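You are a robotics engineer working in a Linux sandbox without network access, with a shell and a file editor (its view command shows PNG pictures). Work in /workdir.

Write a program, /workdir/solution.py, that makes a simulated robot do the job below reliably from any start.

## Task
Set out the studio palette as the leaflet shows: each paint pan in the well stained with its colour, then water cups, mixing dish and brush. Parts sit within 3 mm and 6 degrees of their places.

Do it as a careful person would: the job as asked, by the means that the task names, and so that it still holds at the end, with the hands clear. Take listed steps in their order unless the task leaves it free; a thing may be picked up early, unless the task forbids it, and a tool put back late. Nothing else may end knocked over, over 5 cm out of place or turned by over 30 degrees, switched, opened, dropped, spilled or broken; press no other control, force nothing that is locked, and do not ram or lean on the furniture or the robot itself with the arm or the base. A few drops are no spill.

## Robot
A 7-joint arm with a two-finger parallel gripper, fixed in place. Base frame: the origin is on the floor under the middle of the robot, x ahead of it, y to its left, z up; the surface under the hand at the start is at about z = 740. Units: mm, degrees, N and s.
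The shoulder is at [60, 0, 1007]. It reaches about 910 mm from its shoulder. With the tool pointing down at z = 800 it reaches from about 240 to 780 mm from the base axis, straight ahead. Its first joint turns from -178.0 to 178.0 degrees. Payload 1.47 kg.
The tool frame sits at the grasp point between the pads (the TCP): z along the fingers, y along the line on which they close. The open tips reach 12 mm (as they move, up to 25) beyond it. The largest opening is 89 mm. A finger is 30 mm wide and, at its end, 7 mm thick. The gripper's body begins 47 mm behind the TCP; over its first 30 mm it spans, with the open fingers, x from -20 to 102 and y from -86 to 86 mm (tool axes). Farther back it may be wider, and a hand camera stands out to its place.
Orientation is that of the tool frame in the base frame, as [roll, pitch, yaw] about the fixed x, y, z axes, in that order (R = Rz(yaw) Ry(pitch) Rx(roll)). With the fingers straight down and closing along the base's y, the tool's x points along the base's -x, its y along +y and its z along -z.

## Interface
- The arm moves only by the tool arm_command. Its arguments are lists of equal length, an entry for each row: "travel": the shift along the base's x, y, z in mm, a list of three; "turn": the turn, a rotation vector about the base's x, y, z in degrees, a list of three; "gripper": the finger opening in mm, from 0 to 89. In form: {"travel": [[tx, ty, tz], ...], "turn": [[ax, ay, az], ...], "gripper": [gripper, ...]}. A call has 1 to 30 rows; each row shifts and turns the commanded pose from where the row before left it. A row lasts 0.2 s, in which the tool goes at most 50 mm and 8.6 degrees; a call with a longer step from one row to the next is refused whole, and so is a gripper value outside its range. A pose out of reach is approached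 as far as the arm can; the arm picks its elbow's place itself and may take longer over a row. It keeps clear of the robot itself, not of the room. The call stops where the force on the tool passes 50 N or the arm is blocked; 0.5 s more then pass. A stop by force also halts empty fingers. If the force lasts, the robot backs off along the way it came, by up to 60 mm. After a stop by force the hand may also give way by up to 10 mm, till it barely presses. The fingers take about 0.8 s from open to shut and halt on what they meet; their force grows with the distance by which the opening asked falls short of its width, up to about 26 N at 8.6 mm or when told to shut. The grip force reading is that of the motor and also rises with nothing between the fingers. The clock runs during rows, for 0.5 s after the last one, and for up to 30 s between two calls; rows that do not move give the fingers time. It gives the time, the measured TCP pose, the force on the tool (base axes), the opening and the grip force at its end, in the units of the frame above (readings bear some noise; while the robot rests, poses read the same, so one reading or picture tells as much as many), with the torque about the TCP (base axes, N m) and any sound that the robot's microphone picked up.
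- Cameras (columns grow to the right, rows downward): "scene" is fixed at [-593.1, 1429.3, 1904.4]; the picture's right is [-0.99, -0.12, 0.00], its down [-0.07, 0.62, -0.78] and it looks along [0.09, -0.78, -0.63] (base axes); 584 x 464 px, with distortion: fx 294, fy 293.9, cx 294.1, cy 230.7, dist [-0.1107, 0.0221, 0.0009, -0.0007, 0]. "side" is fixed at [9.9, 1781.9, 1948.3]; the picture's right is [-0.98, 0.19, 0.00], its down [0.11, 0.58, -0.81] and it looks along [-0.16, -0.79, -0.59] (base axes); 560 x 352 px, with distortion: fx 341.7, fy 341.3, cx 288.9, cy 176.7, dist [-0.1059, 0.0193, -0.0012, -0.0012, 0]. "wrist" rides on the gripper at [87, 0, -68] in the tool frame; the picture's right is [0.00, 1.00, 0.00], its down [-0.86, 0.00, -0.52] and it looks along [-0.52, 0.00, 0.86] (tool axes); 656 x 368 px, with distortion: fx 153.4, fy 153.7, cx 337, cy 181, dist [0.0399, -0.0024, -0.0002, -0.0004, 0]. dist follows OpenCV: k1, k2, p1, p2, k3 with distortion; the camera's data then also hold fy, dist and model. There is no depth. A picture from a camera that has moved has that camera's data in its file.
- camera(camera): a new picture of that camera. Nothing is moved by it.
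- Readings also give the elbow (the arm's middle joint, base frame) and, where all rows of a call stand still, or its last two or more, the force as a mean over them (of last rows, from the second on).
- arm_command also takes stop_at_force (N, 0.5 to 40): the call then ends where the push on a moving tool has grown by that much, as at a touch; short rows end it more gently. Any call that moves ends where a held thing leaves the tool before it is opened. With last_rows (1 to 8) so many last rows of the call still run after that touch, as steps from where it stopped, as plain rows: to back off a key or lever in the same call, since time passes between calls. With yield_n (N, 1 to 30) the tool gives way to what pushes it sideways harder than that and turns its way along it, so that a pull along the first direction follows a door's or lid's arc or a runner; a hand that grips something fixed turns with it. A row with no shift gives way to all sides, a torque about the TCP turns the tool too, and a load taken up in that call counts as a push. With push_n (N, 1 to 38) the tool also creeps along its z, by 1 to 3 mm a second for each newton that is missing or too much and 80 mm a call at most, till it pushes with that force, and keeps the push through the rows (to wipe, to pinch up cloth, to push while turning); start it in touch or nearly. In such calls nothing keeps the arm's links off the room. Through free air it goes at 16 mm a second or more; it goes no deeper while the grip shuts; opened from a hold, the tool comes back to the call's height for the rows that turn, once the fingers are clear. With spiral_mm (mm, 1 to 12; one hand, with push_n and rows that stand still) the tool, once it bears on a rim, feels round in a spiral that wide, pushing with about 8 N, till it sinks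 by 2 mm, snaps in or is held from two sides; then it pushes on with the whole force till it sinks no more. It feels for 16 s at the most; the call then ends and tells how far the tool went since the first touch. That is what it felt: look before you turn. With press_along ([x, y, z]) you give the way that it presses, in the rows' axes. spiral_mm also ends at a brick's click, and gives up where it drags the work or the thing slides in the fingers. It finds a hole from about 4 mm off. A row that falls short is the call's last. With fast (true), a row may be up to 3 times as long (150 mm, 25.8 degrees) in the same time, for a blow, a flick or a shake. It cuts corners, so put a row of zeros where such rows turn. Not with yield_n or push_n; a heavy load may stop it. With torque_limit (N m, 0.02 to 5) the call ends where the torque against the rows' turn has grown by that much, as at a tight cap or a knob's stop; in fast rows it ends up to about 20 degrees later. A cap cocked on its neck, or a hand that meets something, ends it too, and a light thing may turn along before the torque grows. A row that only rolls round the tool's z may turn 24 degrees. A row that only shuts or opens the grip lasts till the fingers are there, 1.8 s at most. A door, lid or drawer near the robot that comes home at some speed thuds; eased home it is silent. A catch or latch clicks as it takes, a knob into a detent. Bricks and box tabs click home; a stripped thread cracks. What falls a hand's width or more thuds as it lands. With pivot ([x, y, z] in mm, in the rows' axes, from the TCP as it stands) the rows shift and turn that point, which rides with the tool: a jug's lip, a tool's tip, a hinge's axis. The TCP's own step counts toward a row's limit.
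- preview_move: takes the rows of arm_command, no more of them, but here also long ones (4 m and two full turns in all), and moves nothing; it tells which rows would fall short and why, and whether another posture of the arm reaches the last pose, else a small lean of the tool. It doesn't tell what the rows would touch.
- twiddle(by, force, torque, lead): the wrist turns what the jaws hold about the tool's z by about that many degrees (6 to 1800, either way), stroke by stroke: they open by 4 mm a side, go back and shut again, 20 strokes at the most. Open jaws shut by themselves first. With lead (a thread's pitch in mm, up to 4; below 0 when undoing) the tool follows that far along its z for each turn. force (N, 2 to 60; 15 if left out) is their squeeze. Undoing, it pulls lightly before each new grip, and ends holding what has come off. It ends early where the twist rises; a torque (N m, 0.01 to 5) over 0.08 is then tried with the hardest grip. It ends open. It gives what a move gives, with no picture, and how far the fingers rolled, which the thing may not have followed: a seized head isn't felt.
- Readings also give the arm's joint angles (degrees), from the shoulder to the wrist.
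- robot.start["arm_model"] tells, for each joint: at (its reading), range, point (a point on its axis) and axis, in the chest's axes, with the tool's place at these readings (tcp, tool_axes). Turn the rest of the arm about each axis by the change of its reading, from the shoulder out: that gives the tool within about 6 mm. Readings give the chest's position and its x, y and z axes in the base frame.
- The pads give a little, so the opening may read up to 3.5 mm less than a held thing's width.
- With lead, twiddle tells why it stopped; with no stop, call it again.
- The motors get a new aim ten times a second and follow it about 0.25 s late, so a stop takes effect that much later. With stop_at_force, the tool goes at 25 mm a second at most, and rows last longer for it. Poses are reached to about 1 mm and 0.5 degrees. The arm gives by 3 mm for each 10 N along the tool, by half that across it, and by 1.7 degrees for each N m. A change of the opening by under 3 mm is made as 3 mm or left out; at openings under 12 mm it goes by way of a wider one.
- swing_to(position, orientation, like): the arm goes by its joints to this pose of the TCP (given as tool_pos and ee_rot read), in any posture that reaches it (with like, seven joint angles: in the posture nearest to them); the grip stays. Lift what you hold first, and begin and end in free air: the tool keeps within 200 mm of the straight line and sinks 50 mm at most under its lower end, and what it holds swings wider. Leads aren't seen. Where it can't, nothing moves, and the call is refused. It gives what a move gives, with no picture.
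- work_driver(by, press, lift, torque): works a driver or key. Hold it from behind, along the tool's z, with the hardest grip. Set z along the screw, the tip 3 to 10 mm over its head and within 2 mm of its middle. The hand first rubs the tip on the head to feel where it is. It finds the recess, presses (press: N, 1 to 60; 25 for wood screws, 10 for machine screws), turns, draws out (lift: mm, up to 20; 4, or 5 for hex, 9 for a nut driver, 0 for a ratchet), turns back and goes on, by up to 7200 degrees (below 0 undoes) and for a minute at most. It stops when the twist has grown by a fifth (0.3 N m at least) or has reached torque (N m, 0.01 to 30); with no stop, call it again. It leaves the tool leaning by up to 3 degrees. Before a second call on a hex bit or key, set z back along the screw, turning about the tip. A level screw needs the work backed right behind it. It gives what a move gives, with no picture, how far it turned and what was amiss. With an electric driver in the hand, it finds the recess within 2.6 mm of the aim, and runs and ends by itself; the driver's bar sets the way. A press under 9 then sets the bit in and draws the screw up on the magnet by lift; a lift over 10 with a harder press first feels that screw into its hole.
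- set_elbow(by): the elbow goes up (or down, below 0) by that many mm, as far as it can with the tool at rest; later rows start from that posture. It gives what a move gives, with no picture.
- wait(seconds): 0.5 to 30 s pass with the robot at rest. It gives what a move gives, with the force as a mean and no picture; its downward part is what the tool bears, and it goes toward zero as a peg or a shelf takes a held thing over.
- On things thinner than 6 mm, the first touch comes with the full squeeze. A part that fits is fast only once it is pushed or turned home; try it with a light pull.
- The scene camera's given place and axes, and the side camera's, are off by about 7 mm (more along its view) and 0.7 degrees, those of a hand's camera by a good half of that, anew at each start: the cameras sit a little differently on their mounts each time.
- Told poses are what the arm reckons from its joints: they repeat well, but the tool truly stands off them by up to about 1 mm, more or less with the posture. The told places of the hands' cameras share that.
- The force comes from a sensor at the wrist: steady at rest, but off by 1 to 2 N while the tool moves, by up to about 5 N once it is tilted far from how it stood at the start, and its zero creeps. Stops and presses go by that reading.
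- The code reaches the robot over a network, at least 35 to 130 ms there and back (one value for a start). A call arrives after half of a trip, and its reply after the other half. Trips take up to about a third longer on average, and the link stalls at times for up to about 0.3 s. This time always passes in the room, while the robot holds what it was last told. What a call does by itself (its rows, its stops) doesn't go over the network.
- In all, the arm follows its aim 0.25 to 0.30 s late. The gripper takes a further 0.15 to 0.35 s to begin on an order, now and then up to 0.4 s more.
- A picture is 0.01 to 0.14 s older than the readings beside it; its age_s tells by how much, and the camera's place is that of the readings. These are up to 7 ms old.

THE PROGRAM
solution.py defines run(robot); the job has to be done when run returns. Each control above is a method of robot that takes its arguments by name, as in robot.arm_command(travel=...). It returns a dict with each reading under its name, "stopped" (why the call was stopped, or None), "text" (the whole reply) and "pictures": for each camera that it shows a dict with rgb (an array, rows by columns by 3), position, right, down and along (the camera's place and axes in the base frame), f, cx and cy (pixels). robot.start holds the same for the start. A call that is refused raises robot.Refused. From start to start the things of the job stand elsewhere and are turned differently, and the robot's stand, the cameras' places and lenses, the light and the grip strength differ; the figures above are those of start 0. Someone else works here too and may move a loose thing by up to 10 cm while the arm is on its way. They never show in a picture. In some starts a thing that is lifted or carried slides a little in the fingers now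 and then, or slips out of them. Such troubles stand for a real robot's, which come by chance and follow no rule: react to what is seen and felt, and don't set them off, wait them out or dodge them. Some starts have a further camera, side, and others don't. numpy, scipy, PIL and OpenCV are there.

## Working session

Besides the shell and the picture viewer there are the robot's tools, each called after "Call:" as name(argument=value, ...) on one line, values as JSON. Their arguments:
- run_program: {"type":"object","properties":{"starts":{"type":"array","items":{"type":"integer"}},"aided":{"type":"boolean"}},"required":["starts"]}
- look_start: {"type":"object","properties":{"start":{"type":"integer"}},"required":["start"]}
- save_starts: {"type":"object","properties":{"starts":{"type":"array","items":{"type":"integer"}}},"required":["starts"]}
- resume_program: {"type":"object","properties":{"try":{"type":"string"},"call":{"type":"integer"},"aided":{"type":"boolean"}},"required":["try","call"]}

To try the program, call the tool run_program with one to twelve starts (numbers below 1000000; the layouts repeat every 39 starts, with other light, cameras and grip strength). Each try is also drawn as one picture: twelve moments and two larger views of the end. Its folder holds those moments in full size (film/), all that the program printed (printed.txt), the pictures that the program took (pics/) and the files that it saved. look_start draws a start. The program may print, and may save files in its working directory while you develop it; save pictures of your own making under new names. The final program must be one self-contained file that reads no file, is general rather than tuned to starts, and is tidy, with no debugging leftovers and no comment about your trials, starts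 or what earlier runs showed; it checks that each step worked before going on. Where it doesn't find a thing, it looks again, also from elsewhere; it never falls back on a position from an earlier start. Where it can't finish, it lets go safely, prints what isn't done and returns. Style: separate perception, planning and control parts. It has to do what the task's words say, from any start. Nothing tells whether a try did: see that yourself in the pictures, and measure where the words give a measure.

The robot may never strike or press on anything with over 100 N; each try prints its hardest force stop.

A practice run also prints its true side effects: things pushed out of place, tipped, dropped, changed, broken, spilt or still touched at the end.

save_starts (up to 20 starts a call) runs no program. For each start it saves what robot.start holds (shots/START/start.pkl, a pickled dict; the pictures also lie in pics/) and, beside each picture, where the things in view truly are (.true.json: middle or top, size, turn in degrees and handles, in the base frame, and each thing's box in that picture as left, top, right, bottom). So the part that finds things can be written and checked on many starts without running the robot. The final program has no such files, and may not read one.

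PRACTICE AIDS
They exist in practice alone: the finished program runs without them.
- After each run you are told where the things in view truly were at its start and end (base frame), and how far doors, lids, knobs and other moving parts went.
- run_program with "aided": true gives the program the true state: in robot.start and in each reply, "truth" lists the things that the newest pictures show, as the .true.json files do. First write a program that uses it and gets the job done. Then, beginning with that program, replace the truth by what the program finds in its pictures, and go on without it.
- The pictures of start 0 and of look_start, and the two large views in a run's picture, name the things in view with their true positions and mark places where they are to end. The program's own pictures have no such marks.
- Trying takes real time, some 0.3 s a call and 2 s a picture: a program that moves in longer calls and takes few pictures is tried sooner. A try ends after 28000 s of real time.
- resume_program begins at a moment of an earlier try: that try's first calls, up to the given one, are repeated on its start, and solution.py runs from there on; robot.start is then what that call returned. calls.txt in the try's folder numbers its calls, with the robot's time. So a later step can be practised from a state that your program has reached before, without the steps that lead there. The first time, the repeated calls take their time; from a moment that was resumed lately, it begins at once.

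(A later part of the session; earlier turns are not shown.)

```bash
                elif plan.home is None:
                    self.set_down(name, plan.release)
                else:
                    self.put_home(name, plan)
                    if self.sits_right(name, [self.arm.look()]):
                        break
            except Lost:
                return
            except Trouble:
                self.free_the_hand(name)
        else:
            return
        self.parts[name] = Part(SHAPES[name], self.ground.palette @ HOMES[name])
        self.placed.add(name)

    def doubtful(self):
        """Those placed parts that pictures of the whole palette do not show in their places."""
        palette, room = self.ground.palette, self.room()
        views = []
        for x, y, aside in ((-70, -50, -50), (-70, 50, 50), (70, 50, -50), (70, -50, 50)):
            point = carry(palette, (x, y, 0))
            views += self.look_at(room, point, 160, self.kinematics.azimuth(point) + aside, 5)
        return [name for name in HOMES if name in self.placed and not self.sits_right(
            name, best_views(views, self.parts[name].centre, 3, SHAPES[name] is CUP))]

    def work(self):
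        self.survey(self.find_palette())
        for stage in STAGES:
            for name in stage:
                self.set_out(name)
            for name in self.doubtful() + [name for name in stage if name not in self.placed]:
                self.set_out(name)

    def withdraw(self):
        self.arm.move(self.arm.raised(self.arm.aim, TABLE_GUESS + 150))
        self.arm.set_grip(OPEN)


# Points of the palette's frame to look at: x, y, the camera's turn from outward and the hand's lean.
SURVEY = ((-170, -130, 0, 15), (-350, -130, -40, 15), (-350, 0, 40, 10), (-330, 150, -30, 15), (-170, 150, 30, 25),
          (0, 150, -20, 30), (170, 150, 40, 25), (220, 120, -70, 10), (350, 150, 0, 15), (340, 110, 70, 5),
          (370, 0, -40, 10), (210, 0, 30, 10), (350, -140, 40, 15), (180, -140, -30, 15), (0, -150, 20, 15))


def run(robot):
    job = Job(robot)
    try:
        job.work()
    except Trouble as trouble:
        print(f"Stopped: {trouble}.")
    job.withdraw()
    undone = [name + " pan" * (name in PAN_WELLS) for name in HOMES if name not in job.placed]
    print("Not set out: " + ", ".join(undone) + "." if undone else "The palette is set out.")
E
python3 - <<'E'
p='/workdir/src/60_arm.py'
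s=open(p).read()
s=s.replace('''class Arm:''','''class Lost(Trouble):
    """A part is nowhere to be seen."""


class Arm:''')
open(p,'w').write(s)
p='/workdir/src/00_head.py'
s=open(p).read()
s=s.replace("import copy\n","import contextlib\nimport copy\n")
open(p,'w').write(s)
E
cat > dev/trace.py <<'E'


_run = run


def _fmt(x, job):
    if isinstance(x, Part):
        G = job.ground
        return '<%s %s tilt %.0f yaw %.0f s%.2f>' % (x.shape.kind, np.round(G.local(x.centre), 1).tolist(), x.tilt, bearing(x.pose[:3, 0]) - bearing(G.palette[:3, 0]), x.score)
    if isinstance(x, Plan):
        return '<plan %.1f w%.0f tz%s %s>' % (x.cost, x.width, np.round(x.grip[:3, 2], 2).tolist(), 'home' if x.home is not None else 'stage lean %.0f' % angle_between(x.release[:3, 2], -Z))
    if isinstance(x, View): return 'V'
    if isinstance(x, np.ndarray): return str(np.round(x[:3, 3] if x.shape == (4, 4) else x, 1).tolist())
    if isinstance(x, (list, tuple)): return '[' + ' '.join(_fmt(a, job) for a in x) + ']'
    if isinstance(x, float): return '%.2f' % x
    return str(x)


def run(robot):
    import time, pickle, traceback
    R = _Logged(robot); S = {}; G = globals(); depth = [0]; t0 = time.time(); events = []
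    init = Job.__init__
    def __init__(s, r): init(s, r); S['job'] = s
    Job.__init__ = __init__
    def dump():
        j = S['job']
        if j.ground: pickle.dump(dict(P=j.ground.palette, err=j.arm.mount.error, truth=R.truth, parts={n: p.pose for n, p in j.parts.items()}), open('cal.pkl', 'wb'))
    def wrap_(owner, name, after=None, quiet=False):
        f = getattr(owner, name) if owner else G[name]
        def g(*a, **k):
            j = S['job']; args = a[1:] if owner else a
            if not quiet: R.note('>' * (depth[0] + 1), name, _fmt(args, j), '#%d %.0fs' % (R.n, time.time() - t0)); old = R.tag; R.tag = name + ':' + (args[0] if args and isinstance(args[0], str) else old.split(':')[-1])
            depth[0] += 1
            try: r = f(*a, **k)
            except Trouble as e:
                R.note('!' * depth[0], name, 'TROUBLE', e)
                if not getattr(e, 'told', 0): e.told = 1; events.append('%s %s #%d' % (R.tag, e, R.n))
                raise
            finally:
                depth[0] -= 1
                if not quiet: R.tag = old
            R.note('<' * (depth[0] + 1), name, _fmt(r, j), after(j, args, r) if after else '')
            return r
        setattr(owner, name, g) if owner else G.__setitem__(name, g)
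    def ev(text): events.append('%s #%d' % (text, R.n)); return ''
    def stock(j, a, r):
        dump(); m = [n for n in HOMES if n not in j.parts]
        if m or S.get('surveyed'): ev('survey missing %s' % m)
        S['surveyed'] = 1
        return '\n' + '\n'.join('=   %s %s' % (n, _fmt(p, j)) for n, p in j.parts.items())
    wrap_(Job, 'find_palette', lambda j, a, r: (dump(), np.round(j.ground.palette[:3, 3], 1), np.round(j.arm.mount.error, 2)))
    wrap_(Job, 'survey', stock)
    for n in ('seek', 'pick', 'put_home', 'free_the_hand', 'set_out'): wrap_(Job, n)
    wrap_(Job, 'set_down', lambda j, a, r: ev('staged ' + a[0]))
    wrap_(Job, 'clear_the_way', lambda j, a, r: ev('cleared for ' + a[0]))
    wrap_(Job, 'doubtful', lambda j, a, r: (dump(), ev('doubtful %s' % r) if r else ''))
    wrap_(Job, 'sits_right', lambda j, a, r: '%s %s %s %s' % (a[0], _fmt(S['fit'], j), off_home(a[0], S['fit'], j.ground.palette).round(1), '' if r or len(a[1]) > 1 else ev('unseated ' + a[0])), True)
    wrap_(Hand, 'take', lambda j, a, r: _fmt(j.hand.held, j))
    wrap_(Hand, 'look', lambda j, a, r: 'held %s pitch %.1f score %.2f' % (_fmt(j.hand.held, j), turn_vector(j.hand.held[:3, :3] @ S['held'][:3, :3].T)[1], S['fit'].score), True)
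    wrap_(Hand, 'lower', lambda j, a, r: ev('short %.1f %s' % (r, R.tag.split(':')[-1])) if r > 2 else '', True)
    wrap_(Hand, 'jiggle', lambda j, a, r: ev('jiggled %.1f' % r), True)
    wrap_(None, 'palette_nearby', lambda j, a, r: np.round(difference(a[1], r[0]), 2), True)
    wrap_(None, 'confirmed', lambda j, a, r: 'best %s' % _fmt(S.get('best'), j), True)
    wrap_(None, 'recognise', None, True)
    fp, br, tk = G['fit_part'], G['best_reading'], Hand.take
    def fit(*a, **k): S['fit'] = fp(*a, **k); return S['fit']
    def best(*a, **k): S['best'] = br(*a, **k); return S['best']
    def take(s, *a): tk(s, *a); S['held'] = s.held
    G['fit_part'], G['best_reading'], Hand.take = fit, best, take
    try: _run(R)
    except Exception: R.note(traceback.format_exc()); print(traceback.format_exc()[-600:])
    R.note('EVENTS', '; '.join(events))
    print('%.0fs' % (time.time() - t0), '; '.join(events)[:700])
E
dev/build.sh log.py trace.py; cd dev; cat > t15.py <<'E'
from data import *
import sys
for r in sys.argv[1:]:
    run='/workdir/runs/'+r; F=pickle.load(open('/tmp/fits_%s.pkl'%r,'rb')); m=Mount(); m.error=F['err']
    V=[v for v in shots(run,m) if v.tag in('cal','survey')]; G=Ground(shifted(F['P'],Z*0),V)
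    st=pickle.load(open('/workdir/shots/%s/start.pkl'%r.split('start')[1],'rb')); K=Kinematics(st)
    parts={n:settled(fit_part(SHAPES[n],T,best_views(V,T[:3,3],4)),best_views(V,T[:3,3],4),G) for n,T in F['parts'].items()}
    for n,T in zip(CUPS,F['cups']): parts[n]=Part(CUP,T)
    parts['mixing dish']=Part(DISH,F['dish']); parts['brush']=Part(BRUSH,F['brush'])
    for n in HOMES:
        t=time.time(); p=parts[n]; p.pose=levelled(p)
        room=Room(G,[q for k,q in parts.items() if k!=n],[p.pieces()[0]] if p.shape is DISH else [])
        pl=next(Planner(K,room).plans(n,p),None)
        print(n,round(p.tilt),round(np.linalg.norm((p.centre-K.shoulder)[:2])),pl and ('%.1f w%d lean %d -> %s %d'%(pl.cost,pl.width,angle_between((p.pose@pl.grip)[:3,2],-Z),'home' if pl.home is not None else 'stage',angle_between(pl.release[:3,2],-Z))),round(time.time()-t,1))
        parts[n]=Part(p.shape,G.palette@HOMES[n])
E
python3 t15.py 007_start15
```

```text
grey 0 629 0.8 w38 lean 0 -> home 0 0.3
black 59 408 2.4 w38 lean 14 -> stage 20 0.6
blue 0 540 1.1 w38 lean 0 -> home 0 0.2
teal 0 526 3.1 w38 lean 30 -> stage 20 0.2
green 0 462 1.0 w38 lean 0 -> home 0 0.2
white 0 574 2.3 w26 lean 0 -> home 0 0.2
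beige 172 682 5.1 w38 lean 21 -> stage 45 0.5
purple 0 770 1.1 w38 lean 15 -> stage 15 2.4
brown 90 541 4.4 w38 lean 15 -> stage 45 0.7
yellow 90 742 None 0.5
gold 0 583 0.8 w26 lean 0 -> home 0 0.6
orange 0 425 0.5 w26 lean 0 -> home 0 0.5
red 0 390 0.5 w26 lean 0 -> home 0 0.1
pink 1 592 2.1 w26 lean 0 -> home 0 0.2
first cup 1 638 0.5 w38 lean 1 -> home 0 1.0
second cup 1 721 1.6 w38 lean 15 -> home 15 3.6
mixing dish 0 721 1.4 w7 lean 15 -> home 15 0.3
brush 90 707 1.3 w10 lean 0 -> home 15 0.6
```

```bash
cd /workdir && wc -l src/*.py && cat src/00_head.py src/10_shapes.py src/15_solids.py
```

```text
   91 src/00_head.py
   86 src/10_shapes.py
  184 src/15_solids.py
  266 src/20_view.py
  127 src/25_ground.py
  364 src/30_parts.py
  130 src/40_kinematics.py
  169 src/50_grips.py
  144 src/60_arm.py
   69 src/65_hand.py
  331 src/70_job.py
 1961 total
"""Sets out the studio palette: paint pans, water cups, mixing dish and brush.

The file has five parts: geometry and the shapes of things, perception (the
wrist camera), planning (postures, grips, places), control (the arm) and the
job itself.  Lengths are in mm and angles in degrees; a pose is a 4 x 4 matrix.
"""
import collections
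import contextlib
import copy
import functools
import itertools

import cv2
import numpy as np
from scipy.optimize import linear_sum_assignment
from scipy.spatial.transform import Rotation

# =============================================================================
# Geometry
# =============================================================================

X, Y, Z = np.eye(3)


def unit(v):
    v = np.asarray(v, float)
    return v / (np.linalg.norm(v, axis=-1, keepdims=True) + 1e-12)


def turn(vector):
    """Rotation matrix of a rotation vector in degrees."""
    return cv2.Rodrigues(np.radians(np.asarray(vector, float)))[0]


def turn_vector(matrix):
    return Rotation.from_matrix(matrix).as_rotvec(degrees=True)


def angle_between(a, b):
    return float(np.degrees(np.arccos(np.clip(unit(a) @ unit(b), -1, 1))))


def bearing(v):
    return float(np.degrees(np.arctan2(v[1], v[0])))


def wrap(angle, period=360.0):
    return (angle + period / 2) % period - period / 2


def pose(position=(0, 0, 0), rotation=None):
    t = np.eye(4)
    t[:3, 3] = position
    if rotation is not None:
        t[:3, :3] = rotation
    return t


def inverse(t):
    return pose(-t[:3, 3] @ t[:3, :3], t[:3, :3].T)


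def carry(t, points):
    """Points of a pose's own frame, given in the frame that the pose is told in."""
    return np.asarray(points, float) @ t[:3, :3].T + t[:3, 3]


def shifted(t, by):
    return pose(t[:3, 3] + by, t[:3, :3])


def nudged(t, step):
    """A pose shifted by step[:3] and turned by step[3:], in its own axes."""
    return t @ pose(step[:3], turn(step[3:6]))


def difference(a, b):
    """The step that nudges pose a to pose b."""
    d = inverse(a) @ b
    return np.r_[d[:3, 3], turn_vector(d[:3, :3])]


def hand_axes(heading, lean=0.0):
    """Tool axes pointing down, camera toward the heading, fingers leaning that way."""
    return turn(Z * heading) @ turn(-Y * lean) @ np.diag([1.0, -1.0, -1.0])


def corners(low, high):
    return np.array(list(itertools.product(*zip(low, high))), float)


# =============================================================================
# The things, as the leaflet shows them
# =============================================================================

# The palette's frame lies in its top face: x to the right, y toward the back row.
TABLE_GUESS = 740.0
PALETTE_LOW, PALETTE_HIGH = np.array([-153.0, -132.0]), np.array([153.0, 103.0])
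MAT_LEVEL, TABLE_LEVEL, WELL_DEPTH = -13.0, -24.0, 7.0
PLAY = 0.7
TALLEST = 300.0
MAT_GREY = 130.0

PAN_SIZE = np.array([26.0, 38.0, 16.0])
CUP_RADIUS, CUP_HEIGHT = 19.0, 34.0
DISH_SIZE = np.array([116.0, 80.0, 30.0])
TAB_SIZE = np.array([7.0, 42.0, 14.0])

# The pan wells in the leaflet's order: x, y, turn and the colour printed for each.
PAN_WELLS = {
    "grey": (92, 72, 0, (125, 130, 145)),
    "black": (46, 72, 0, (45, 45, 48)),
    "blue": (0, 72, 0, (45, 60, 185)),
    "teal": (-46, 72, 0, (45, 160, 165)),
    "green": (-92, 72, 0, (55, 135, 50)),
    "white": (-122, 23, 90, (225, 230, 238)),
    "beige": (-122, -23, 90, (205, 175, 140)),
    "purple": (122, -23, 90, (95, 45, 150)),
    "brown": (122, 23, 90, (92, 62, 46)),
    "yellow": (-92, -72, 0, (210, 200, 33)),
    "gold": (-46, -72, 0, (190, 140, 35)),
    "orange": (0, -72, 0, (218, 116, 33)),
    "red": (46, -72, 0, (200, 35, 40)),
    "pink": (92, -72, 0, (210, 98, 153)),
}
CUP_WELLS = ((64.0, 24.0), (64.0, -24.0))
DISH_WELL = (-30.0, 0.0)
BRUSH_RADIUS, CRADLE_HEIGHT = 5.4, 9.6
FORK_X, FORK_Y, FORK_SADDLE, FORK_TOP = 28.0, -114.7, 5.5, 15.0


def ring(radius, z, count):
    """Points of a level circle and their outward directions."""
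    a = np.linspace(0, 2 * np.pi, count, endpoint=False)
    out = np.c_[np.cos(a), np.sin(a), np.zeros(count)]
    return out * radius + Z * z, out


def frame_line(width, length, z, spacing, share=0.8):
    """Points on the sides of a level rectangle and their outward directions."""
    points, out = [], []
    for across, along, half, run in ((X, Y, width / 2, length), (Y, X, length / 2, width)):
        steps = np.linspace(-0.5, 0.5, max(2, round(run * share / spacing) + 1)) * run * share
        for side in (-1, 1):
            points += [across * side * half + along * s + Z * z for s in steps]
            out += [across * side] * len(steps)
    return np.array(points), np.array(out)


def palette_edges():
    """The edges of the palette's top face: points and the way to their bright side."""
    pieces = []
    for x, y, angle, _ in PAN_WELLS.values():
        width, length = (PAN_SIZE[1::-1] if angle else PAN_SIZE[:2]) + 2 * PLAY
        points, out = frame_line(width, length, 0, 6, 0.7)
        pieces.append((points + (x, y, 0), out))
    for x, y in CUP_WELLS:
        points, out = ring(CUP_RADIUS + PLAY, 0, 20)
        pieces.append((points + (x, y, 0), out))
    points, out = frame_line(*(DISH_SIZE[:2] + 2 * PLAY), 0, 6, 0.9)
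    pieces.append((points + (*DISH_WELL, 0), out))
    points, out = frame_line(*(PALETTE_HIGH - PALETTE_LOW), 0, 7, 0.85)
    pieces.append((points + (*(PALETTE_HIGH + PALETTE_LOW) / 2, 0), -out))
    return tuple(np.vstack(column) for column in zip(*pieces))


# The hand, in the tool's frame.
CAMERA_PLACE = np.array([87.0, 0.0, -68.0])
CAMERA_AXIS = unit([-0.52, 0.0, 0.86])
OPEN = 89.0


def tip_reach(opening):
    """How far the fingertips stand beyond the TCP; they swing on an arc."""
    return float(np.sqrt(52.0 ** 2 - (opening / 2 - 10.0) ** 2) - 26.6)


RIDGE, STEP, EDGE = range(3)
ANY_WAY = (0.0, 0.0, 0.0, -1.0)


def box_ring(width, length, z):
    return np.array([(x * width / 2, y * length / 2, z)
                     for x, y in ((1, -1), (1, 1), (-1, 1), (-1, -1))])


def round_rings(profile, count):
    return [ring(radius, z, count)[0] for radius, z in profile]


class Shape:
    """A kind of part: a solid of level rings (top first) and the lines that pictures show of it.

    A line is a bright RIDGE, a STEP toward a paler side, or just an EDGE.  It
    shows when the camera is on the side of both its gates and when the first
    three numbers of "lit", a direction, point upward by more than the fourth.
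    The rests are the ways in which the part may lie, each with its period of turn.
    """

    def __init__(self, kind, rings, rests, grain):
        self.kind, self.rests, self.grain = kind, rests, grain
        self.rings = np.array(rings, float)
        self.is_round = self.rings.shape[1] > 4
        self.radius = float(np.linalg.norm(self.rings, axis=2).max())
        self.ahead = np.roll(self.rings, -1, 1)
        walls = unit(np.cross(self.rings[1:] - self.rings[:-1], (self.ahead - self.rings)[:-1]))
        cap = np.broadcast_to(Z, walls[:1].shape)
        self.faces = np.concatenate([cap, walls, -cap])
        self.skin = self._skin()
        self.pieces = [self.skin]
        self.half = np.abs(self.skin).max(0)
        self._lines = []

    def _skin(self):
        """Points all over the solid's wall."""
        points = []
        for upper, lower in zip(self.rings, self.rings[1:]):
            for share in np.linspace(0, 1, int(abs(upper[0, 2] - lower[0, 2]) / 7) + 2):
                level = upper + (lower - upper) * share
                for a, b in zip(level, np.roll(level, -1, 0)):
                    points += list(np.linspace(a, b, int(np.linalg.norm(b - a) / 7) + 1, endpoint=False))
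        return np.unique(np.round(points, 2), axis=0)

    def ring_edges(self, level):
        """The edges of a ring: both ends, the face above and the face below."""
        return zip(self.rings[level], self.ahead[level], self.faces[level], self.faces[level + 1])

    def wall_edges(self, level):
        """The edges that run down from a ring: both ends and both faces."""
        faces = self.faces[level + 1]
        return zip(self.rings[level], self.rings[level + 1], np.roll(faces, 1, 0), faces)

    def line(self, a, b, look, toward, gates, weight, lit=ANY_WAY):
        length = np.linalg.norm(b - a)
        count = max(1, round(length / (4 * self.grain)))
        for share in (np.arange(count) + 0.5) / count:
            self._lines.append((a + (b - a) * share, unit(b - a), toward, gates, look,
                                weight * length / count, lit))

    def outline(self, edges, look, weight, inward=False, lit=None):
        """Lines where edges bound the part's picture; lit is the least rise of the face seen."""
        for a, b, one, other in edges:
            for seen, unseen in ((one, other), (other, one)):
                self.line(a, b, look, (one + other) * (-1 if inward else 1), (seen, -unseen), weight,
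                          ANY_WAY if lit is None else (*seen, lit))

    def creases(self, edges, weight):
        """Lines between two faces in sight, of which the upper one is paler."""
        for a, b, one, other in edges:
            for upper, lower in ((one, other), (other, one)):
                self.line(a, b, STEP, upper - lower, (upper, lower), weight, (*unit(upper - lower), 0.2))

    def rim(self, inward, downward, weight, lit=ANY_WAY):
        """A bright line round the top, which reaches so far onto the top and down the wall."""
        for a, b, _, out in self.ring_edges(0):
            for top, wall in ((1, 1), (1, -1), (-1, 1))[:3 if downward else 2]:
                middle = -(out * inward * (top > 0) + Z * downward * (wall > 0)) / 2
                self.line(a + middle, b + middle, RIDGE, out + Z, (top * Z, wall * out), weight, lit)

    def band(self, level, z, paler, weight, lit=None):
        """A step round the wall below a ring, paler upward (1) or downward (-1)."""
        upper, lower = self.rings[level], self.rings[level + 1]
        points = upper + (lower - upper) * (z - upper[0, 2]) / (lower[0, 2] - upper[0, 2])
        for a, b, out in zip(points, np.roll(points, -1, 0), self.faces[level + 1]):
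            self.line(a, b, STEP, paler * Z, (out, out), weight, ANY_WAY if lit is None else (*out, lit))

    def finished(self):
        (self.points, self.along, self.toward, self.gates, self.looks, self.weights,
         self.lit) = (np.array(column) for column in zip(*self._lines))
        return self

    def weights_from(self, eyes, ups):
        """How much each line counts from eyes, with ups pointing up; both in the shape's frame."""
        shown = ups @ self.lit[:, :3].T > self.lit[:, 3]
        for gate in (self.gates[:, 0], self.gates[:, 1]):
            shown &= eyes @ gate.T > (gate * self.points).sum(1)
        return self.weights * shown * np.sqrt(np.abs(1 - (unit(eyes) @ self.along.T) ** 2))


def pan_shape(rim, band):
    """Deep paint sets off a pan's white rim; any paint but white shows as a band on its walls."""
    width, length, height = PAN_SIZE
    rings = [box_ring(width, length, height / 2), box_ring(width, length, 3 - height / 2),
             box_ring(width - 3.6, length - 3.6, -height / 2)]
    rests = [(np.eye(3), 180), (turn(Y * 90), 360), (turn(Y * 59), 360),
             (turn(X * 90), 360), (turn(Y * 180), 180)]
    shape = Shape("pan", rings, rests, 1.25)
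    lower = [*shape.wall_edges(1), *shape.ring_edges(1), *shape.ring_edges(2)]
    if band:
        shape.band(0, -1.5, -1, 0.8)
    if rim:
        shape.rim(1.5, 1.2, 1.0)
        shape.outline(shape.wall_edges(0), EDGE, 0.5)
    else:
        upper = [*shape.ring_edges(0), *shape.wall_edges(0)]
        shape.outline(upper, STEP, 1.0, True, 0.35)
        shape.creases(upper, 1.0)
        shape.outline(upper, EDGE, 0.15)
    shape.outline(lower, STEP, 0.8, True, 0.35)
    shape.creases([*shape.wall_edges(1), *shape.ring_edges(2)], 0.6)
    shape.outline(lower, EDGE, 0.15)
    return shape.finished()


def cup_shape():
    """Polished steel: a standing cup shows only its rim, a lying one its ends and dark mouth."""
    top = CUP_HEIGHT / 2
    rings = round_rings([(CUP_RADIUS, top), (CUP_RADIUS, 3 - top), (CUP_RADIUS - 1.8, -top)], 24)
    shape = Shape("cup", rings, [(np.eye(3), 0), (turn(Y * 90), 360)], 1.25)
    shape.rim(1.2, 0.0, 1.0, (*Z, 0.5))
    for a, b, _, out in shape.ring_edges(0):
        shape.line(a, b, STEP, -Z, (-Z, out), 1.0, (*unit(out - Z * 0.5), 0.5))
        shape.line(a - 1.2 * out, b - 1.2 * out, STEP, out, (Z, Z), 0.8)
    for a, b, bevel, _ in shape.ring_edges(2):
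        out = unit(bevel * (1, 1, 0))
        shape.line(a, b, STEP, Z, (bevel, bevel), 1.0, (*unit(out - Z * 0.3), 0.5))
    for a, b, one, other in shape.wall_edges(0):
        for gates in ((one, -other), (-one, other)):
            shape.line(a, b, EDGE, one, gates, 0.25, (*-Z, -0.5))
    return shape.finished()


def dish_shape():
    length, width, height = DISH_SIZE
    rings = [box_ring(length, width, height / 2 - TAB_SIZE[2]), box_ring(length, width, -height / 2)]
    shape = Shape("dish", rings, [(np.eye(3), 180)], 2.2)
    shape.rim(2.5, 0.0, 1.0)
    tab = box_ring(*TAB_SIZE[:2], height / 2)
    for a, b in zip(tab, np.roll(tab, -1, 0)):
        shape.line(a, b, EDGE, np.cross(b - a, Z), (Z, Z), 0.6)
    shape.pieces.append(np.vstack([tab, tab - Z * TAB_SIZE[2]]))
    return shape.finished()


def brush_shape():
    """The brush lies along its z, the bristles at the lower end."""
    profile = [(2.8, 85), (BRUSH_RADIUS, 35), (BRUSH_RADIUS, -36), (4.8, -61.5), (4.8, -72), (1.0, -85)]
    shape = Shape("brush", round_rings(profile, 12), [(turn(Y * 90), 360)], 1.7)
    shape.outline([*shape.wall_edges(0), *shape.wall_edges(1)], STEP, 1.0)
    shape.outline([*shape.wall_edges(3), *shape.wall_edges(4)], STEP, 1.5)
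    shape.outline(shape.ring_edges(0), STEP, 4.0)
    shape.band(1, -36, -1, 4.0, 0.3)
    shape.band(2, -61.5, 1, 4.0, 0.3)
    return shape.finished()


PAINTED_PAN, PALE_PAN, WHITE_PAN = pan_shape(True, True), pan_shape(False, True), pan_shape(False, False)
CUP, DISH, BRUSH = cup_shape(), dish_shape(), brush_shape()
CUPS = ("first cup", "second cup")
SHAPES = {name: {"white": WHITE_PAN, "beige": PALE_PAN}.get(name, PAINTED_PAN) for name in PAN_WELLS}
SHAPES.update({CUPS[0]: CUP, CUPS[1]: CUP, "mixing dish": DISH, "brush": BRUSH})

# Where each part belongs, in the palette's frame and in the order of the work.
HOMES = {name: pose((x, y, PAN_SIZE[2] / 2 - WELL_DEPTH), turn(Z * angle))
         for name, (x, y, angle, _) in PAN_WELLS.items()}
HOMES.update({name: pose((*well, CUP_HEIGHT / 2 - WELL_DEPTH)) for name, well in zip(CUPS, CUP_WELLS)})
HOMES["mixing dish"] = pose((*DISH_WELL, DISH_SIZE[2] / 2 - WELL_DEPTH))
HOMES["brush"] = pose((0, FORK_Y, FORK_SADDLE + BRUSH_RADIUS), turn(Y * 90))
STAGES = (tuple(PAN_WELLS), CUPS, ("mixing dish",), ("brush",))
```

```bash
cd /workdir && cat src/40_kinematics.py src/50_grips.py
```

```text
# =============================================================================
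# Planning: postures and paths
# =============================================================================


class Kinematics:
    """The arm's chain, from the model that the robot gives at the start."""

    def __init__(self, start):
        model = start["arm_model"]
        chest = pose(start["chest position"], np.array(start["chest axes"], float).T)
        self.zero = np.array(model["at"], float)
        self.limits = np.array(model["range"], float)
        self.points = carry(chest, model["point"])
        self.axes = unit(np.array(model["axis"], float) @ chest[:3, :3].T)
        self.tool = pose(carry(chest, model["tcp"]), reading_pose(start)[:3, :3])
        self.shoulder = self.points[1]

    def forward(self, joints):
        """The tool's pose and how it changes with each joint (per degree)."""
        chain, points, axes = np.eye(4), [], []
        for point, axis, angle in zip(self.points, self.axes, joints - self.zero):
            points.append(chain[:3, :3] @ point + chain[:3, 3])
            axes.append(chain[:3, :3] @ axis)
            rotation = turn(axis * angle)
            chain = chain @ pose(point - rotation @ point, rotation)
        tool, axes = chain @ self.tool, np.array(axes)
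        return tool, np.vstack([np.radians(np.cross(axes, tool[:3, 3] - points)).T / 5, axes.T])

    def azimuth(self, point):
        return bearing(point - self.shoulder)

    def spin(self, tool):
        """How far the camera's side is turned from pointing away from the robot."""
        outward = self.azimuth(tool[:3, 3])
        upright = Rotation.align_vectors([-Z], [tool[:3, 2]])[0].as_matrix()
        return wrap(bearing(upright @ tool[:3, 0]) - outward)

    def posture(self, tool):
        """Elbow-up joint angles for a tool pose, well inside all limits, or None."""
        wrist = tool[:3, 3] - 247 * tool[:3, 2]
        if not 130 < np.linalg.norm((wrist - self.shoulder)[:2]) < 730:
            return None
        joints = np.array([self.azimuth(wrist), 15, 0, 100, 0, 60, -self.spin(tool)], float)
        for _ in range(40):
            now, slope = self.forward(joints)
            error = np.r_[(tool[:3, 3] - now[:3, 3]) / 5,
                          np.degrees(cv2.Rodrigues(tool[:3, :3] @ now[:3, :3].T)[0].ravel())]
            if np.abs(error).max() < 0.1:
                joints[6] = wrap(joints[6])
                inside = (joints > self.limits[:, 0] + 10) & (joints < self.limits[:, 1] - 10)
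                return joints if inside.all() and joints[3] > 38 else None
            slope[:, 2] = 0
            change = slope.T @ np.linalg.solve(slope @ slope.T + 0.002 * np.eye(6), error)
            joints = joints + change * min(1.0, 25 / np.abs(change).max())
        return None

    def is_cramped(self, joints):
        room = np.minimum(joints - self.limits[:, 0], self.limits[:, 1] - joints)
        return bool((room < (35, 15, 35, 5, 25, 15, 8)).any())

    def glide(self, start, end, joints):
        """Poses along a straight way, the wrist rolling the way that its joint allows."""
        first = -joints[6] + wrap(self.spin(start) + joints[6])
        roll = first - self.spin(end)
        unrolled = end[:3, :3] @ turn(-Z * roll)
        swing = turn_vector(unrolled @ start[:3, :3].T)
        shift = end[:3, 3] - start[:3, 3]
        total = swing + roll * start[:3, 2]
        count = int(max(np.linalg.norm(shift) / 44, np.linalg.norm(total) / 7.5)) + 1
        return [pose(start[:3, 3] + shift * s, turn(swing * s) @ start[:3, :3] @ turn(Z * roll * s))
                for s in np.arange(1, count + 1) / count]


def reading_pose(reading):
    return pose(reading["tool_pos"],
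                Rotation.from_euler("xyz", reading["ee_rot"], degrees=True).as_matrix())


def between(start, end, step=44.0):
    """Poses along the straight way between two nearby poses."""
    shift, swing = end[:3, 3] - start[:3, 3], turn_vector(end[:3, :3] @ start[:3, :3].T)
    count = int(max(np.linalg.norm(shift) / step, np.linalg.norm(swing) / 7.5)) + 1
    return [pose(start[:3, 3] + shift * s, turn(swing * s) @ start[:3, :3])
            for s in np.arange(1, count + 1) / count]


def hand_boxes(opening):
    """Boxes round the hand: both fingers, the body, the camera and the wrist."""
    half, tip = opening / 2, tip_reach(opening)
    return [((-15, half, tip - 40), (15, half + 9, tip)),
            ((-15, -half - 9, tip - 40), (15, -half, tip)),
            ((-20, -half - 24, -47), (20, half + 24, tip - 38)),
            ((-22, -half - 42, -77), (22, half + 42, -47)),
            ((20, -48, -90), (102, 48, -47)),
            ((-42, -62, -150), (42, 62, -77)),
            ((-52, -52, -290), (52, 52, -150))]


@functools.lru_cache(maxsize=None)
def hand_points(opening):
    """Points on the hand's surface; close together on the fingers."""
    points = []
    for index, (low, high) in enumerate(hand_boxes(opening)):
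        spacing = (4, 4, 10, 12, 12, 20, 25)[index]
        lines = [np.linspace(a, b, int(abs(b - a) / spacing) + 2) for a, b in zip(low, high)]
        grid = np.stack(np.meshgrid(*lines), -1).reshape(-1, 3)
        points.append(grid[((grid == low) | (grid == high)).any(1)])
    return np.vstack(points)


def lowest_point(tool, opening):
    """The height of the hand's lowest point."""
    return (hand_points(round(opening)) @ tool[2, :3]).min() + tool[2, 3]


def backed(tool, by):
    """A tool pose drawn back along the fingers."""
    return shifted(tool, -by * tool[:3, 2])


def viewpoint(target, distance, heading, lean, floor):
    """The tool's pose from which the camera faces a point, the hand above a floor."""
    axes = hand_axes(heading, lean)
    sight = axes @ CAMERA_AXIS
    tool = pose(target - sight * distance - axes @ CAMERA_PLACE, axes)
    short = max(0.0, floor - lowest_point(tool, OPEN))
    return shifted(tool, sight * short / sight[2])


# =============================================================================
# Planning: room, grips and places
# =============================================================================


class Room:
    """What the hand has to keep clear of: the ground and the parts that lie about."""

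    def __init__(self, ground, parts=(), blocks=()):
        self.ground = ground
        self.cruise = ground.palette[2, 3] + 38
        self.hub = ground.palette[:3, 3] + Z * 100
        self.heights = np.maximum(ground.floor, ground.tall)
        for points in [*blocks, *(piece for part in parts for piece in part.pieces())]:
            local = ground.local(points)
            outline = cv2.convexHull(np.round(local[:, :2] - ground.LOW).astype(np.int32))
            block = cv2.fillConvexPoly(np.full_like(self.heights, TABLE_LEVEL), outline, local[:, 2].max())
            np.maximum(self.heights, block, self.heights)
        self.tight, self.wide = (cv2.dilate(self.heights, cv2.getStructuringElement(cv2.MORPH_ELLIPSE, (n, n)))
                                 for n in (5, 13))

    def clearance(self, tool, opening, heights):
        points = carry(tool, hand_points(round(opening)))
        return float((points[:, 2] - self.ground.height(points, heights)).min())

    def is_open(self, tool, opening):
        return self.clearance(tool, opening, self.wide) > 6

    def risk(self, tool, width, way):
        """How close the hand comes to things when it leaves a grip along a way; inf if it touches."""
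        poses = [(tool, width), (tool, width + SLACK), (shifted(tool, way * 12), width + SLACK)]
        if min(self.clearance(*p, self.tight) for p in poses) < 1.2:
            return np.inf
        return float(np.clip((1.2 - self.clearance(tool, width + SLACK, self.wide)) / 3, 0, 1.5))

    def pulled_in(self, tool):
        """A pose brought forward from the tall things, so that the hand can turn freely."""
        excess = max(0.0, self.ground.local(tool[:3, 3])[1] - 20)
        return shifted(tool, -excess * self.ground.palette[:3, 1])

    def free_spots(self, radius):
        """Points of the mat with nothing within a radius, and how much room each has."""
        free = cv2.distanceTransform((self.heights == MAT_LEVEL).astype(np.uint8), cv2.DIST_L2, 5)
        spots = level_grid(self.ground.palette, self.ground.mat_low, self.ground.mat_high, MAT_LEVEL, 15)
        spots = spots.reshape(-1, 3)
        space = self.ground.height(spots, free) - self.ground.palette[2, 3]
        enough = space >= min(radius, space.max())
        return spots[enough], space[enough]


# How much wider than a part the fingers open round it.
SLACK = 9.0
# For each kind: the middle of the grip, and how far past it the fingertips may reach, with costs.
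GRIPS = {"pan": (0.0, ((3.0, 0.0), (-1.0, 0.3))),
         "cup": (0.0, ((6.0, 0.0), (-2.0, 0.1))),
         "dish": (8.0, ((3.5, 0.0), (1.0, 0.4), (-1.5, 0.8))),
         "brush": (0.0, ((6.0, 0.0), (3.5, 0.4)))}
# The tilt from which each kind of part, let go, surely falls on its foot.
RIGHTING = {"pan": 31.0, "cup": 21.0, "dish": 1.0, "brush": 1.0}

Plan = collections.namedtuple("Plan", "cost grip width release home")


def levelled(part):
    """A part's pose; a round one is turned about its axis till its y is level."""
    if not part.shape.is_round or part.tilt < 2:
        return part.pose
    return part.pose @ pose(rotation=turn(Z * bearing(-part.pose[2, :3])))


def grips(part):
    """Ways to hold a part: cost, the tool's pose in the part's frame and the width held."""
    kind = part.shape.kind
    if part.shape.is_round:
        closings = [(way, 2 * part.shape.half[0]) for way in ring(1, 0, 24)[0]]
    else:
        widths = [(X, PAN_SIZE[0]), (Y, PAN_SIZE[1])] if kind == "pan" else [(X, TAB_SIZE[0])]
        closings = [(side * way, width) for way, width in widths for side in (-1, 1)]
    middle, depths = GRIPS[kind]
    for (closing, width), pitch in itertools.product(closings, range(-180, 180, 15)):
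        along = turn(closing * pitch) @ -Z
        axes = np.array([np.cross(closing, along), closing, along]).T
        lean = angle_between(part.pose[:3, :3] @ along, -Z)
        if lean > 62 or abs(part.pose[2, :3] @ closing) > 0.7:
            continue
        for depth, cost in depths:
            if kind == "cup" and depth < 0 and abs(along[2]) < 0.7:
                continue
            grip = pose(Z * middle + along * (depth - tip_reach(width)), axes)
            yield cost + (lean / 25) ** 2 + width / 60, grip, width


class Planner:
    """Chooses how to grip a part and where to take it."""

    def __init__(self, kinematics, room):
        self.kinematics, self.room = kinematics, room

    def _awkwardness(self, tool):
        return (abs(self.kinematics.spin(tool)) / 150) ** 4

    def _in_reach(self, tool):
        return all(self.kinematics.posture(t) is not None for t in (tool, backed(tool, 35), shifted(tool, Z * 50)))

    def homings(self, name, grip, width):
        """The hand's poses that put a part in its place, with their costs."""
        palette = self.room.ground.palette
        for angle in range(0, 360, 15 if SHAPES[name].is_round else 180):
            home = HOMES[name] @ pose(rotation=turn(Z * angle))
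            tool = palette @ home @ grip
            lean = angle_between(tool[:3, 2], -Z)
            if lean < 31:
                outward = unit(home[:3, 3] * (1, 1, 0)) @ (home @ grip)[:3, 0]
                yield ((lean / 20) ** 2 + self._awkwardness(tool) + 0.3 * outward
                       + self.room.risk(tool, width, Z)), tool, home

    def _set_down_spots(self, part):
        spots, space = self.room.free_spots(part.shape.radius + 22)
        reach = np.linalg.norm((spots - self.kinematics.shoulder)[:, :2], axis=1)
        cost = (np.abs(reach - 480) / 80) ** 2 - np.minimum(space, 70) / 15 \
            + np.linalg.norm(spots - part.centre, axis=1) / 250
        chosen = []
        for spot in spots[np.argsort(cost)]:
            if len(chosen) < 3 and all(np.linalg.norm(spot - other) > 60 for other in chosen):
                chosen.append(spot)
        return chosen

    def set_downs(self, part, grip, width, spots=None):
        """The hand's poses that leave a part on the mat the right way up, or nearer to it."""
        shape, held = part.shape, inverse(grip)
        leans = []
        for lean in range(-20, 61, 5):
            tilt = angle_between(hand_axes(0, lean) @ held[:3, 2], Z)
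            off = abs(tilt - 90) if shape is BRUSH else tilt
            if off <= RIGHTING[shape.kind] + 0.1:
                leans.append((off / 20 + (lean / 45) ** 2, lean))
            elif part.tilt > 135 and 80 < tilt < 106:
                leans.append((3 + abs(tilt - 90) / 20 + (lean / 45) ** 2 + width / -20, lean))
        for rank, spot in enumerate(spots or self._set_down_spots(part)):
            for (cost, lean), aside in itertools.product(sorted(leans)[:3], (0, -40, 40, -80, 80)):
                rotation = hand_axes(self.kinematics.azimuth(spot) + aside, lean) @ held[:3, :3]
                tool = pose(spot - Z * (shape.skin @ rotation[2]).min(), rotation) @ grip
                yield cost + rank / 3 + abs(aside) / 100 + self.room.risk(tool, width, -tool[:3, 2]), tool, None

    def plans(self, name, part, aside=False):
        """Ways to take a part home, the best first, and then ways to set it down for a new grip."""
        picks = []
        for cost, grip, width in grips(part):
            tool = part.pose @ grip
            cost += self._awkwardness(tool) + self.room.risk(tool, width, -tool[:3, 2])
            if cost < np.inf:
                picks.append((cost, grip, width))
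        picks.sort(key=lambda pick: pick[0])
        spots = self._set_down_spots(part)
        for ends in (lambda g, w: self.homings(name, g, w),
                     lambda g, w: self.set_downs(part, g, w, spots))[aside:]:
            plans, tried = [], 0
            for cost, grip, width in picks:
                options = sorted((end for end in ends(grip, width) if end[0] < np.inf), key=lambda end: end[0])
                if options and self._in_reach(part.pose @ grip):
                    reached = (end for end in options if self._in_reach(end[1]))
                    plans += [Plan(cost + more, grip, width, tool, home)
                              for more, tool, home in itertools.islice(reached, 1)]
                    tried += 1
                if tried >= 12:
                    break
            yield from sorted(plans, key=lambda plan: plan.cost)[:4]
```

```bash
cd /workdir && cat src/60_arm.py src/65_hand.py
```

```text
# =============================================================================
# Control
# =============================================================================


class Trouble(Exception):
    """A step did not work out; the job may try it again another way."""


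class Lost(Trouble):
    """A part is nowhere to be seen."""


class Arm:
    """Moves the tool and keeps track of where it is told to be and where it is."""

    def __init__(self, robot):
        self.robot = robot
        self.kinematics = Kinematics(robot.start)
        self.mount = Mount()
        self.grip = OPEN
        self.load = np.zeros((1, 3))
        self._note(robot.start)
        self.aim = self.tool

    def _note(self, reading):
        self.tool = reading_pose(reading)
        self.opening = float(reading["width"])
        self.joints = np.array(reading["joint angles"], float)
        self.force = np.array(reading["contact_force"], float)

    def _rows(self, poses):
        steps = list(zip([self.aim] + poses, poses))
        return {"travel": [(b[:3, 3] - a[:3, 3]).tolist() for a, b in steps],
                "turn": [turn_vector(b[:3, :3] @ a[:3, :3].T).tolist() for a, b in steps],
                "gripper": [float(self.grip)] * len(poses)}

    def follow(self, poses, **options):
        """Runs through the poses; tells whether the last one was reached."""
        for first in range(0, len(poses), 30):
            part = poses[first:first + 30]
            reading = self.robot.arm_command(**self._rows(part), **options)
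            self._note(reading)
            off = difference(part[-1], self.tool)
            if reading["stopped"] or np.linalg.norm(off[:3]) > 5 or np.linalg.norm(off[3:]) > 3:
                self.aim = self.tool
                return False
            self.aim = part[-1]
        return True

    def can_follow(self, poses):
        stride = len(poses) // 29 + 1
        poses = poses[::-1][::stride][::-1]
        try:
            return "would fall short" not in self.robot.preview_move(**self._rows(poses))["text"]
        except self.robot.Refused:
            return False

    def move(self, target, step=44.0, **options):
        return self.follow(between(self.aim, target, step), **options)

        self.grip = float(np.clip(opening, 0, OPEN))
        self.follow([self.aim])

    def swing(self, target):
        """Goes by the joints into the elbow-up posture of a pose."""
        joints = self.kinematics.posture(target)
        if joints is None:
            return False
        angles = Rotation.from_matrix(target[:3, :3]).as_euler("xyz", degrees=True)
        try:
            reading = self.robot.swing_to(position=target[:3, 3].tolist(),
                                          orientation=angles.tolist(), like=joints.tolist())
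        except self.robot.Refused:
            return False
        self._note(reading)
        there = np.linalg.norm(self.tool[:3, 3] - target[:3, 3]) < 3
        self.aim = target if there else self.tool
        return bool(there)

    def settle(self, target):
        """Goes to a nearby pose and takes out what the arm falls short by."""
        for _ in range(3):
            off = difference(self.tool, target)
            if np.linalg.norm(off[:3]) < 0.3 and np.linalg.norm(off[3:]) < 0.25:
                break
            if not self.move(self.aim @ inverse(self.tool) @ target):
                break

    def feel(self, target, step, force):
        """Creeps to a pose; tells whether it got there without a touch."""
        return self.move(self.aim @ inverse(self.tool) @ target, step, stop_at_force=force)

    def raised(self, tool, floor):
        """A pose lifted till the hand and what it holds are above a floor."""
        lowest = min(lowest_point(tool, self.grip), carry(tool, self.load)[:, 2].min())
        return shifted(tool, Z * max(0.0, floor - lowest))

    def _routes(self, target, room):
        """Ways up, across and down to a target: straight, or turning well away from tall things."""
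        first, last = self.raised(self.aim, room.cruise), self.raised(target, room.cruise)
        for start, end in ((first, last), (room.pulled_in(first), room.pulled_in(last))):
            across = [self.raised(t, room.cruise) for t in self.kinematics.glide(start, end, self.joints)]
            if all(room.is_open(t, self.grip) for t in across[:-1]) or start is not first:
                poses = [self.aim]
                for waypoint in [first, start, *across, last, target]:
                    if np.abs(difference(poses[-1], waypoint)).max() > 0.05:
                        poses += between(poses[-1], waypoint, 48.0)
                yield poses[1:] or [target]

    def _glide(self, target, room, then):
        for poses in self._routes(target, room):
            if self.can_follow(poses + list(then)):
                if not self.follow(poses):
                    raise Trouble("the arm was stopped on its way")
                return True
        return False

    def travel(self, target, room, then=()):
        """Goes to a target from which the further poses are in reach; tells whether it could.

        Where the straight way would cramp the arm, it first changes posture over the palette.
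        """
        if not self.kinematics.is_cramped(self.joints) and self._glide(target, room, then):
            if not self.kinematics.is_cramped(self.joints):
                return True
        for share in (0.5, 0.8, 0.0):
            spot = room.hub + (target[:3, 3] - room.hub) * (share, share, 0)
            twist = self.kinematics.azimuth(spot) - self.kinematics.azimuth(target[:3, 3])
            over = room.pulled_in(self.raised(pose(spot, turn(Z * twist) @ target[:3, :3]), room.cruise + 55))
            if self.kinematics.posture(over) is None:
                continue
            self.move(self.raised(self.aim, room.cruise))
            self.move(room.pulled_in(self.raised(self.aim, room.cruise + 55)))
            if self.swing(over) and self._glide(target, room, then):
                return True
        return False

    def look(self):
        picture = self.robot.camera(camera="wrist")["pictures"]["wrist"]
        return View(picture, self.tool, self.opening, self.mount)


class Hand:
    """Takes, carries and lets go of parts, checking each step."""

    def __init__(self, arm):
        self.arm = arm
        self.shape = self.held = None
        self.width = OPEN

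    def part(self):
        """The part in the fingers."""
        return Part(self.shape, self.arm.tool @ self.held)

    def is_holding(self):
        return self.held is not None and abs(self.arm.opening - self.width + 1.5) < 4

    def check_hold(self):
        if not self.is_holding():
            raise Trouble("the part is not in the fingers")

    def take(self, part, grip, width):
        """From just behind a grip, goes round the part, shuts the fingers and lifts it."""
        arm, tool = self.arm, part.pose @ grip
        arm.settle(backed(tool, 12))
        if not arm.feel(tool, 2.5, 4):
            arm.move(backed(tool, HOVER))
            raise Trouble("the fingers met something")
        arm.settle(tool)
        seen = inverse(arm.tool) @ part.pose
        arm.set_grip(max(0.0, width - 12))
        self.shape, self.width = part.shape, width
        self.held = pose(seen[:3, 3] * (1, 0, 1) + Y * inverse(grip)[1, 3], inverse(grip)[:3, :3])
        arm.load = carry(self.held, part.shape.skin)
        self.check_hold()
        arm.move(shifted(arm.aim, Z * 20), 10)
        self.check_hold()

    def look(self):
        """A picture, by which the part's pose in the fingers is brought up to date."""
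        view = self.arm.look()
        fit = fit_part(self.shape, self.part().pose, [view], IN_HAND, (6, 4, 3, 2, 1.5), self.arm.tool)
        if fit.score > 0.2:
            self.held = inverse(self.arm.tool) @ fit.pose
        return view

    def lower(self, seated):
        """Lowers the part to a pose of the hand; gives how far above that it came to bear."""
        self.arm.feel(shifted(seated, -Z * 0.8), 1.5, 4)
        return self.arm.tool[2, 3] - seated[2, 3]

    def jiggle(self, seated):
        """Feels round for the well's mouth; gives how far the part then is above its seat."""
        self.arm.follow([self.arm.aim], push_n=8, spiral_mm=3.5, press_along=[0.0, 0.0, -1.0])
        self.arm.aim = self.arm.tool
        return self.arm.tool[2, 3] - seated[2, 3]

    def let_go(self, way):
        """Opens the fingers a little and draws back; gives the part as it was left."""
        arm, part = self.arm, self.part()
        arm.set_grip(self.width + SLACK)
        self.held, arm.load = None, np.zeros((1, 3))
        arm.move(shifted(arm.aim, way * 12), 6)
        arm.move(shifted(arm.aim, way * (HOVER - 12)))
        return part


HOVER = 34.0
IN_HAND = (4, 0.3, 2, 0.5, 8, 0.5)
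```

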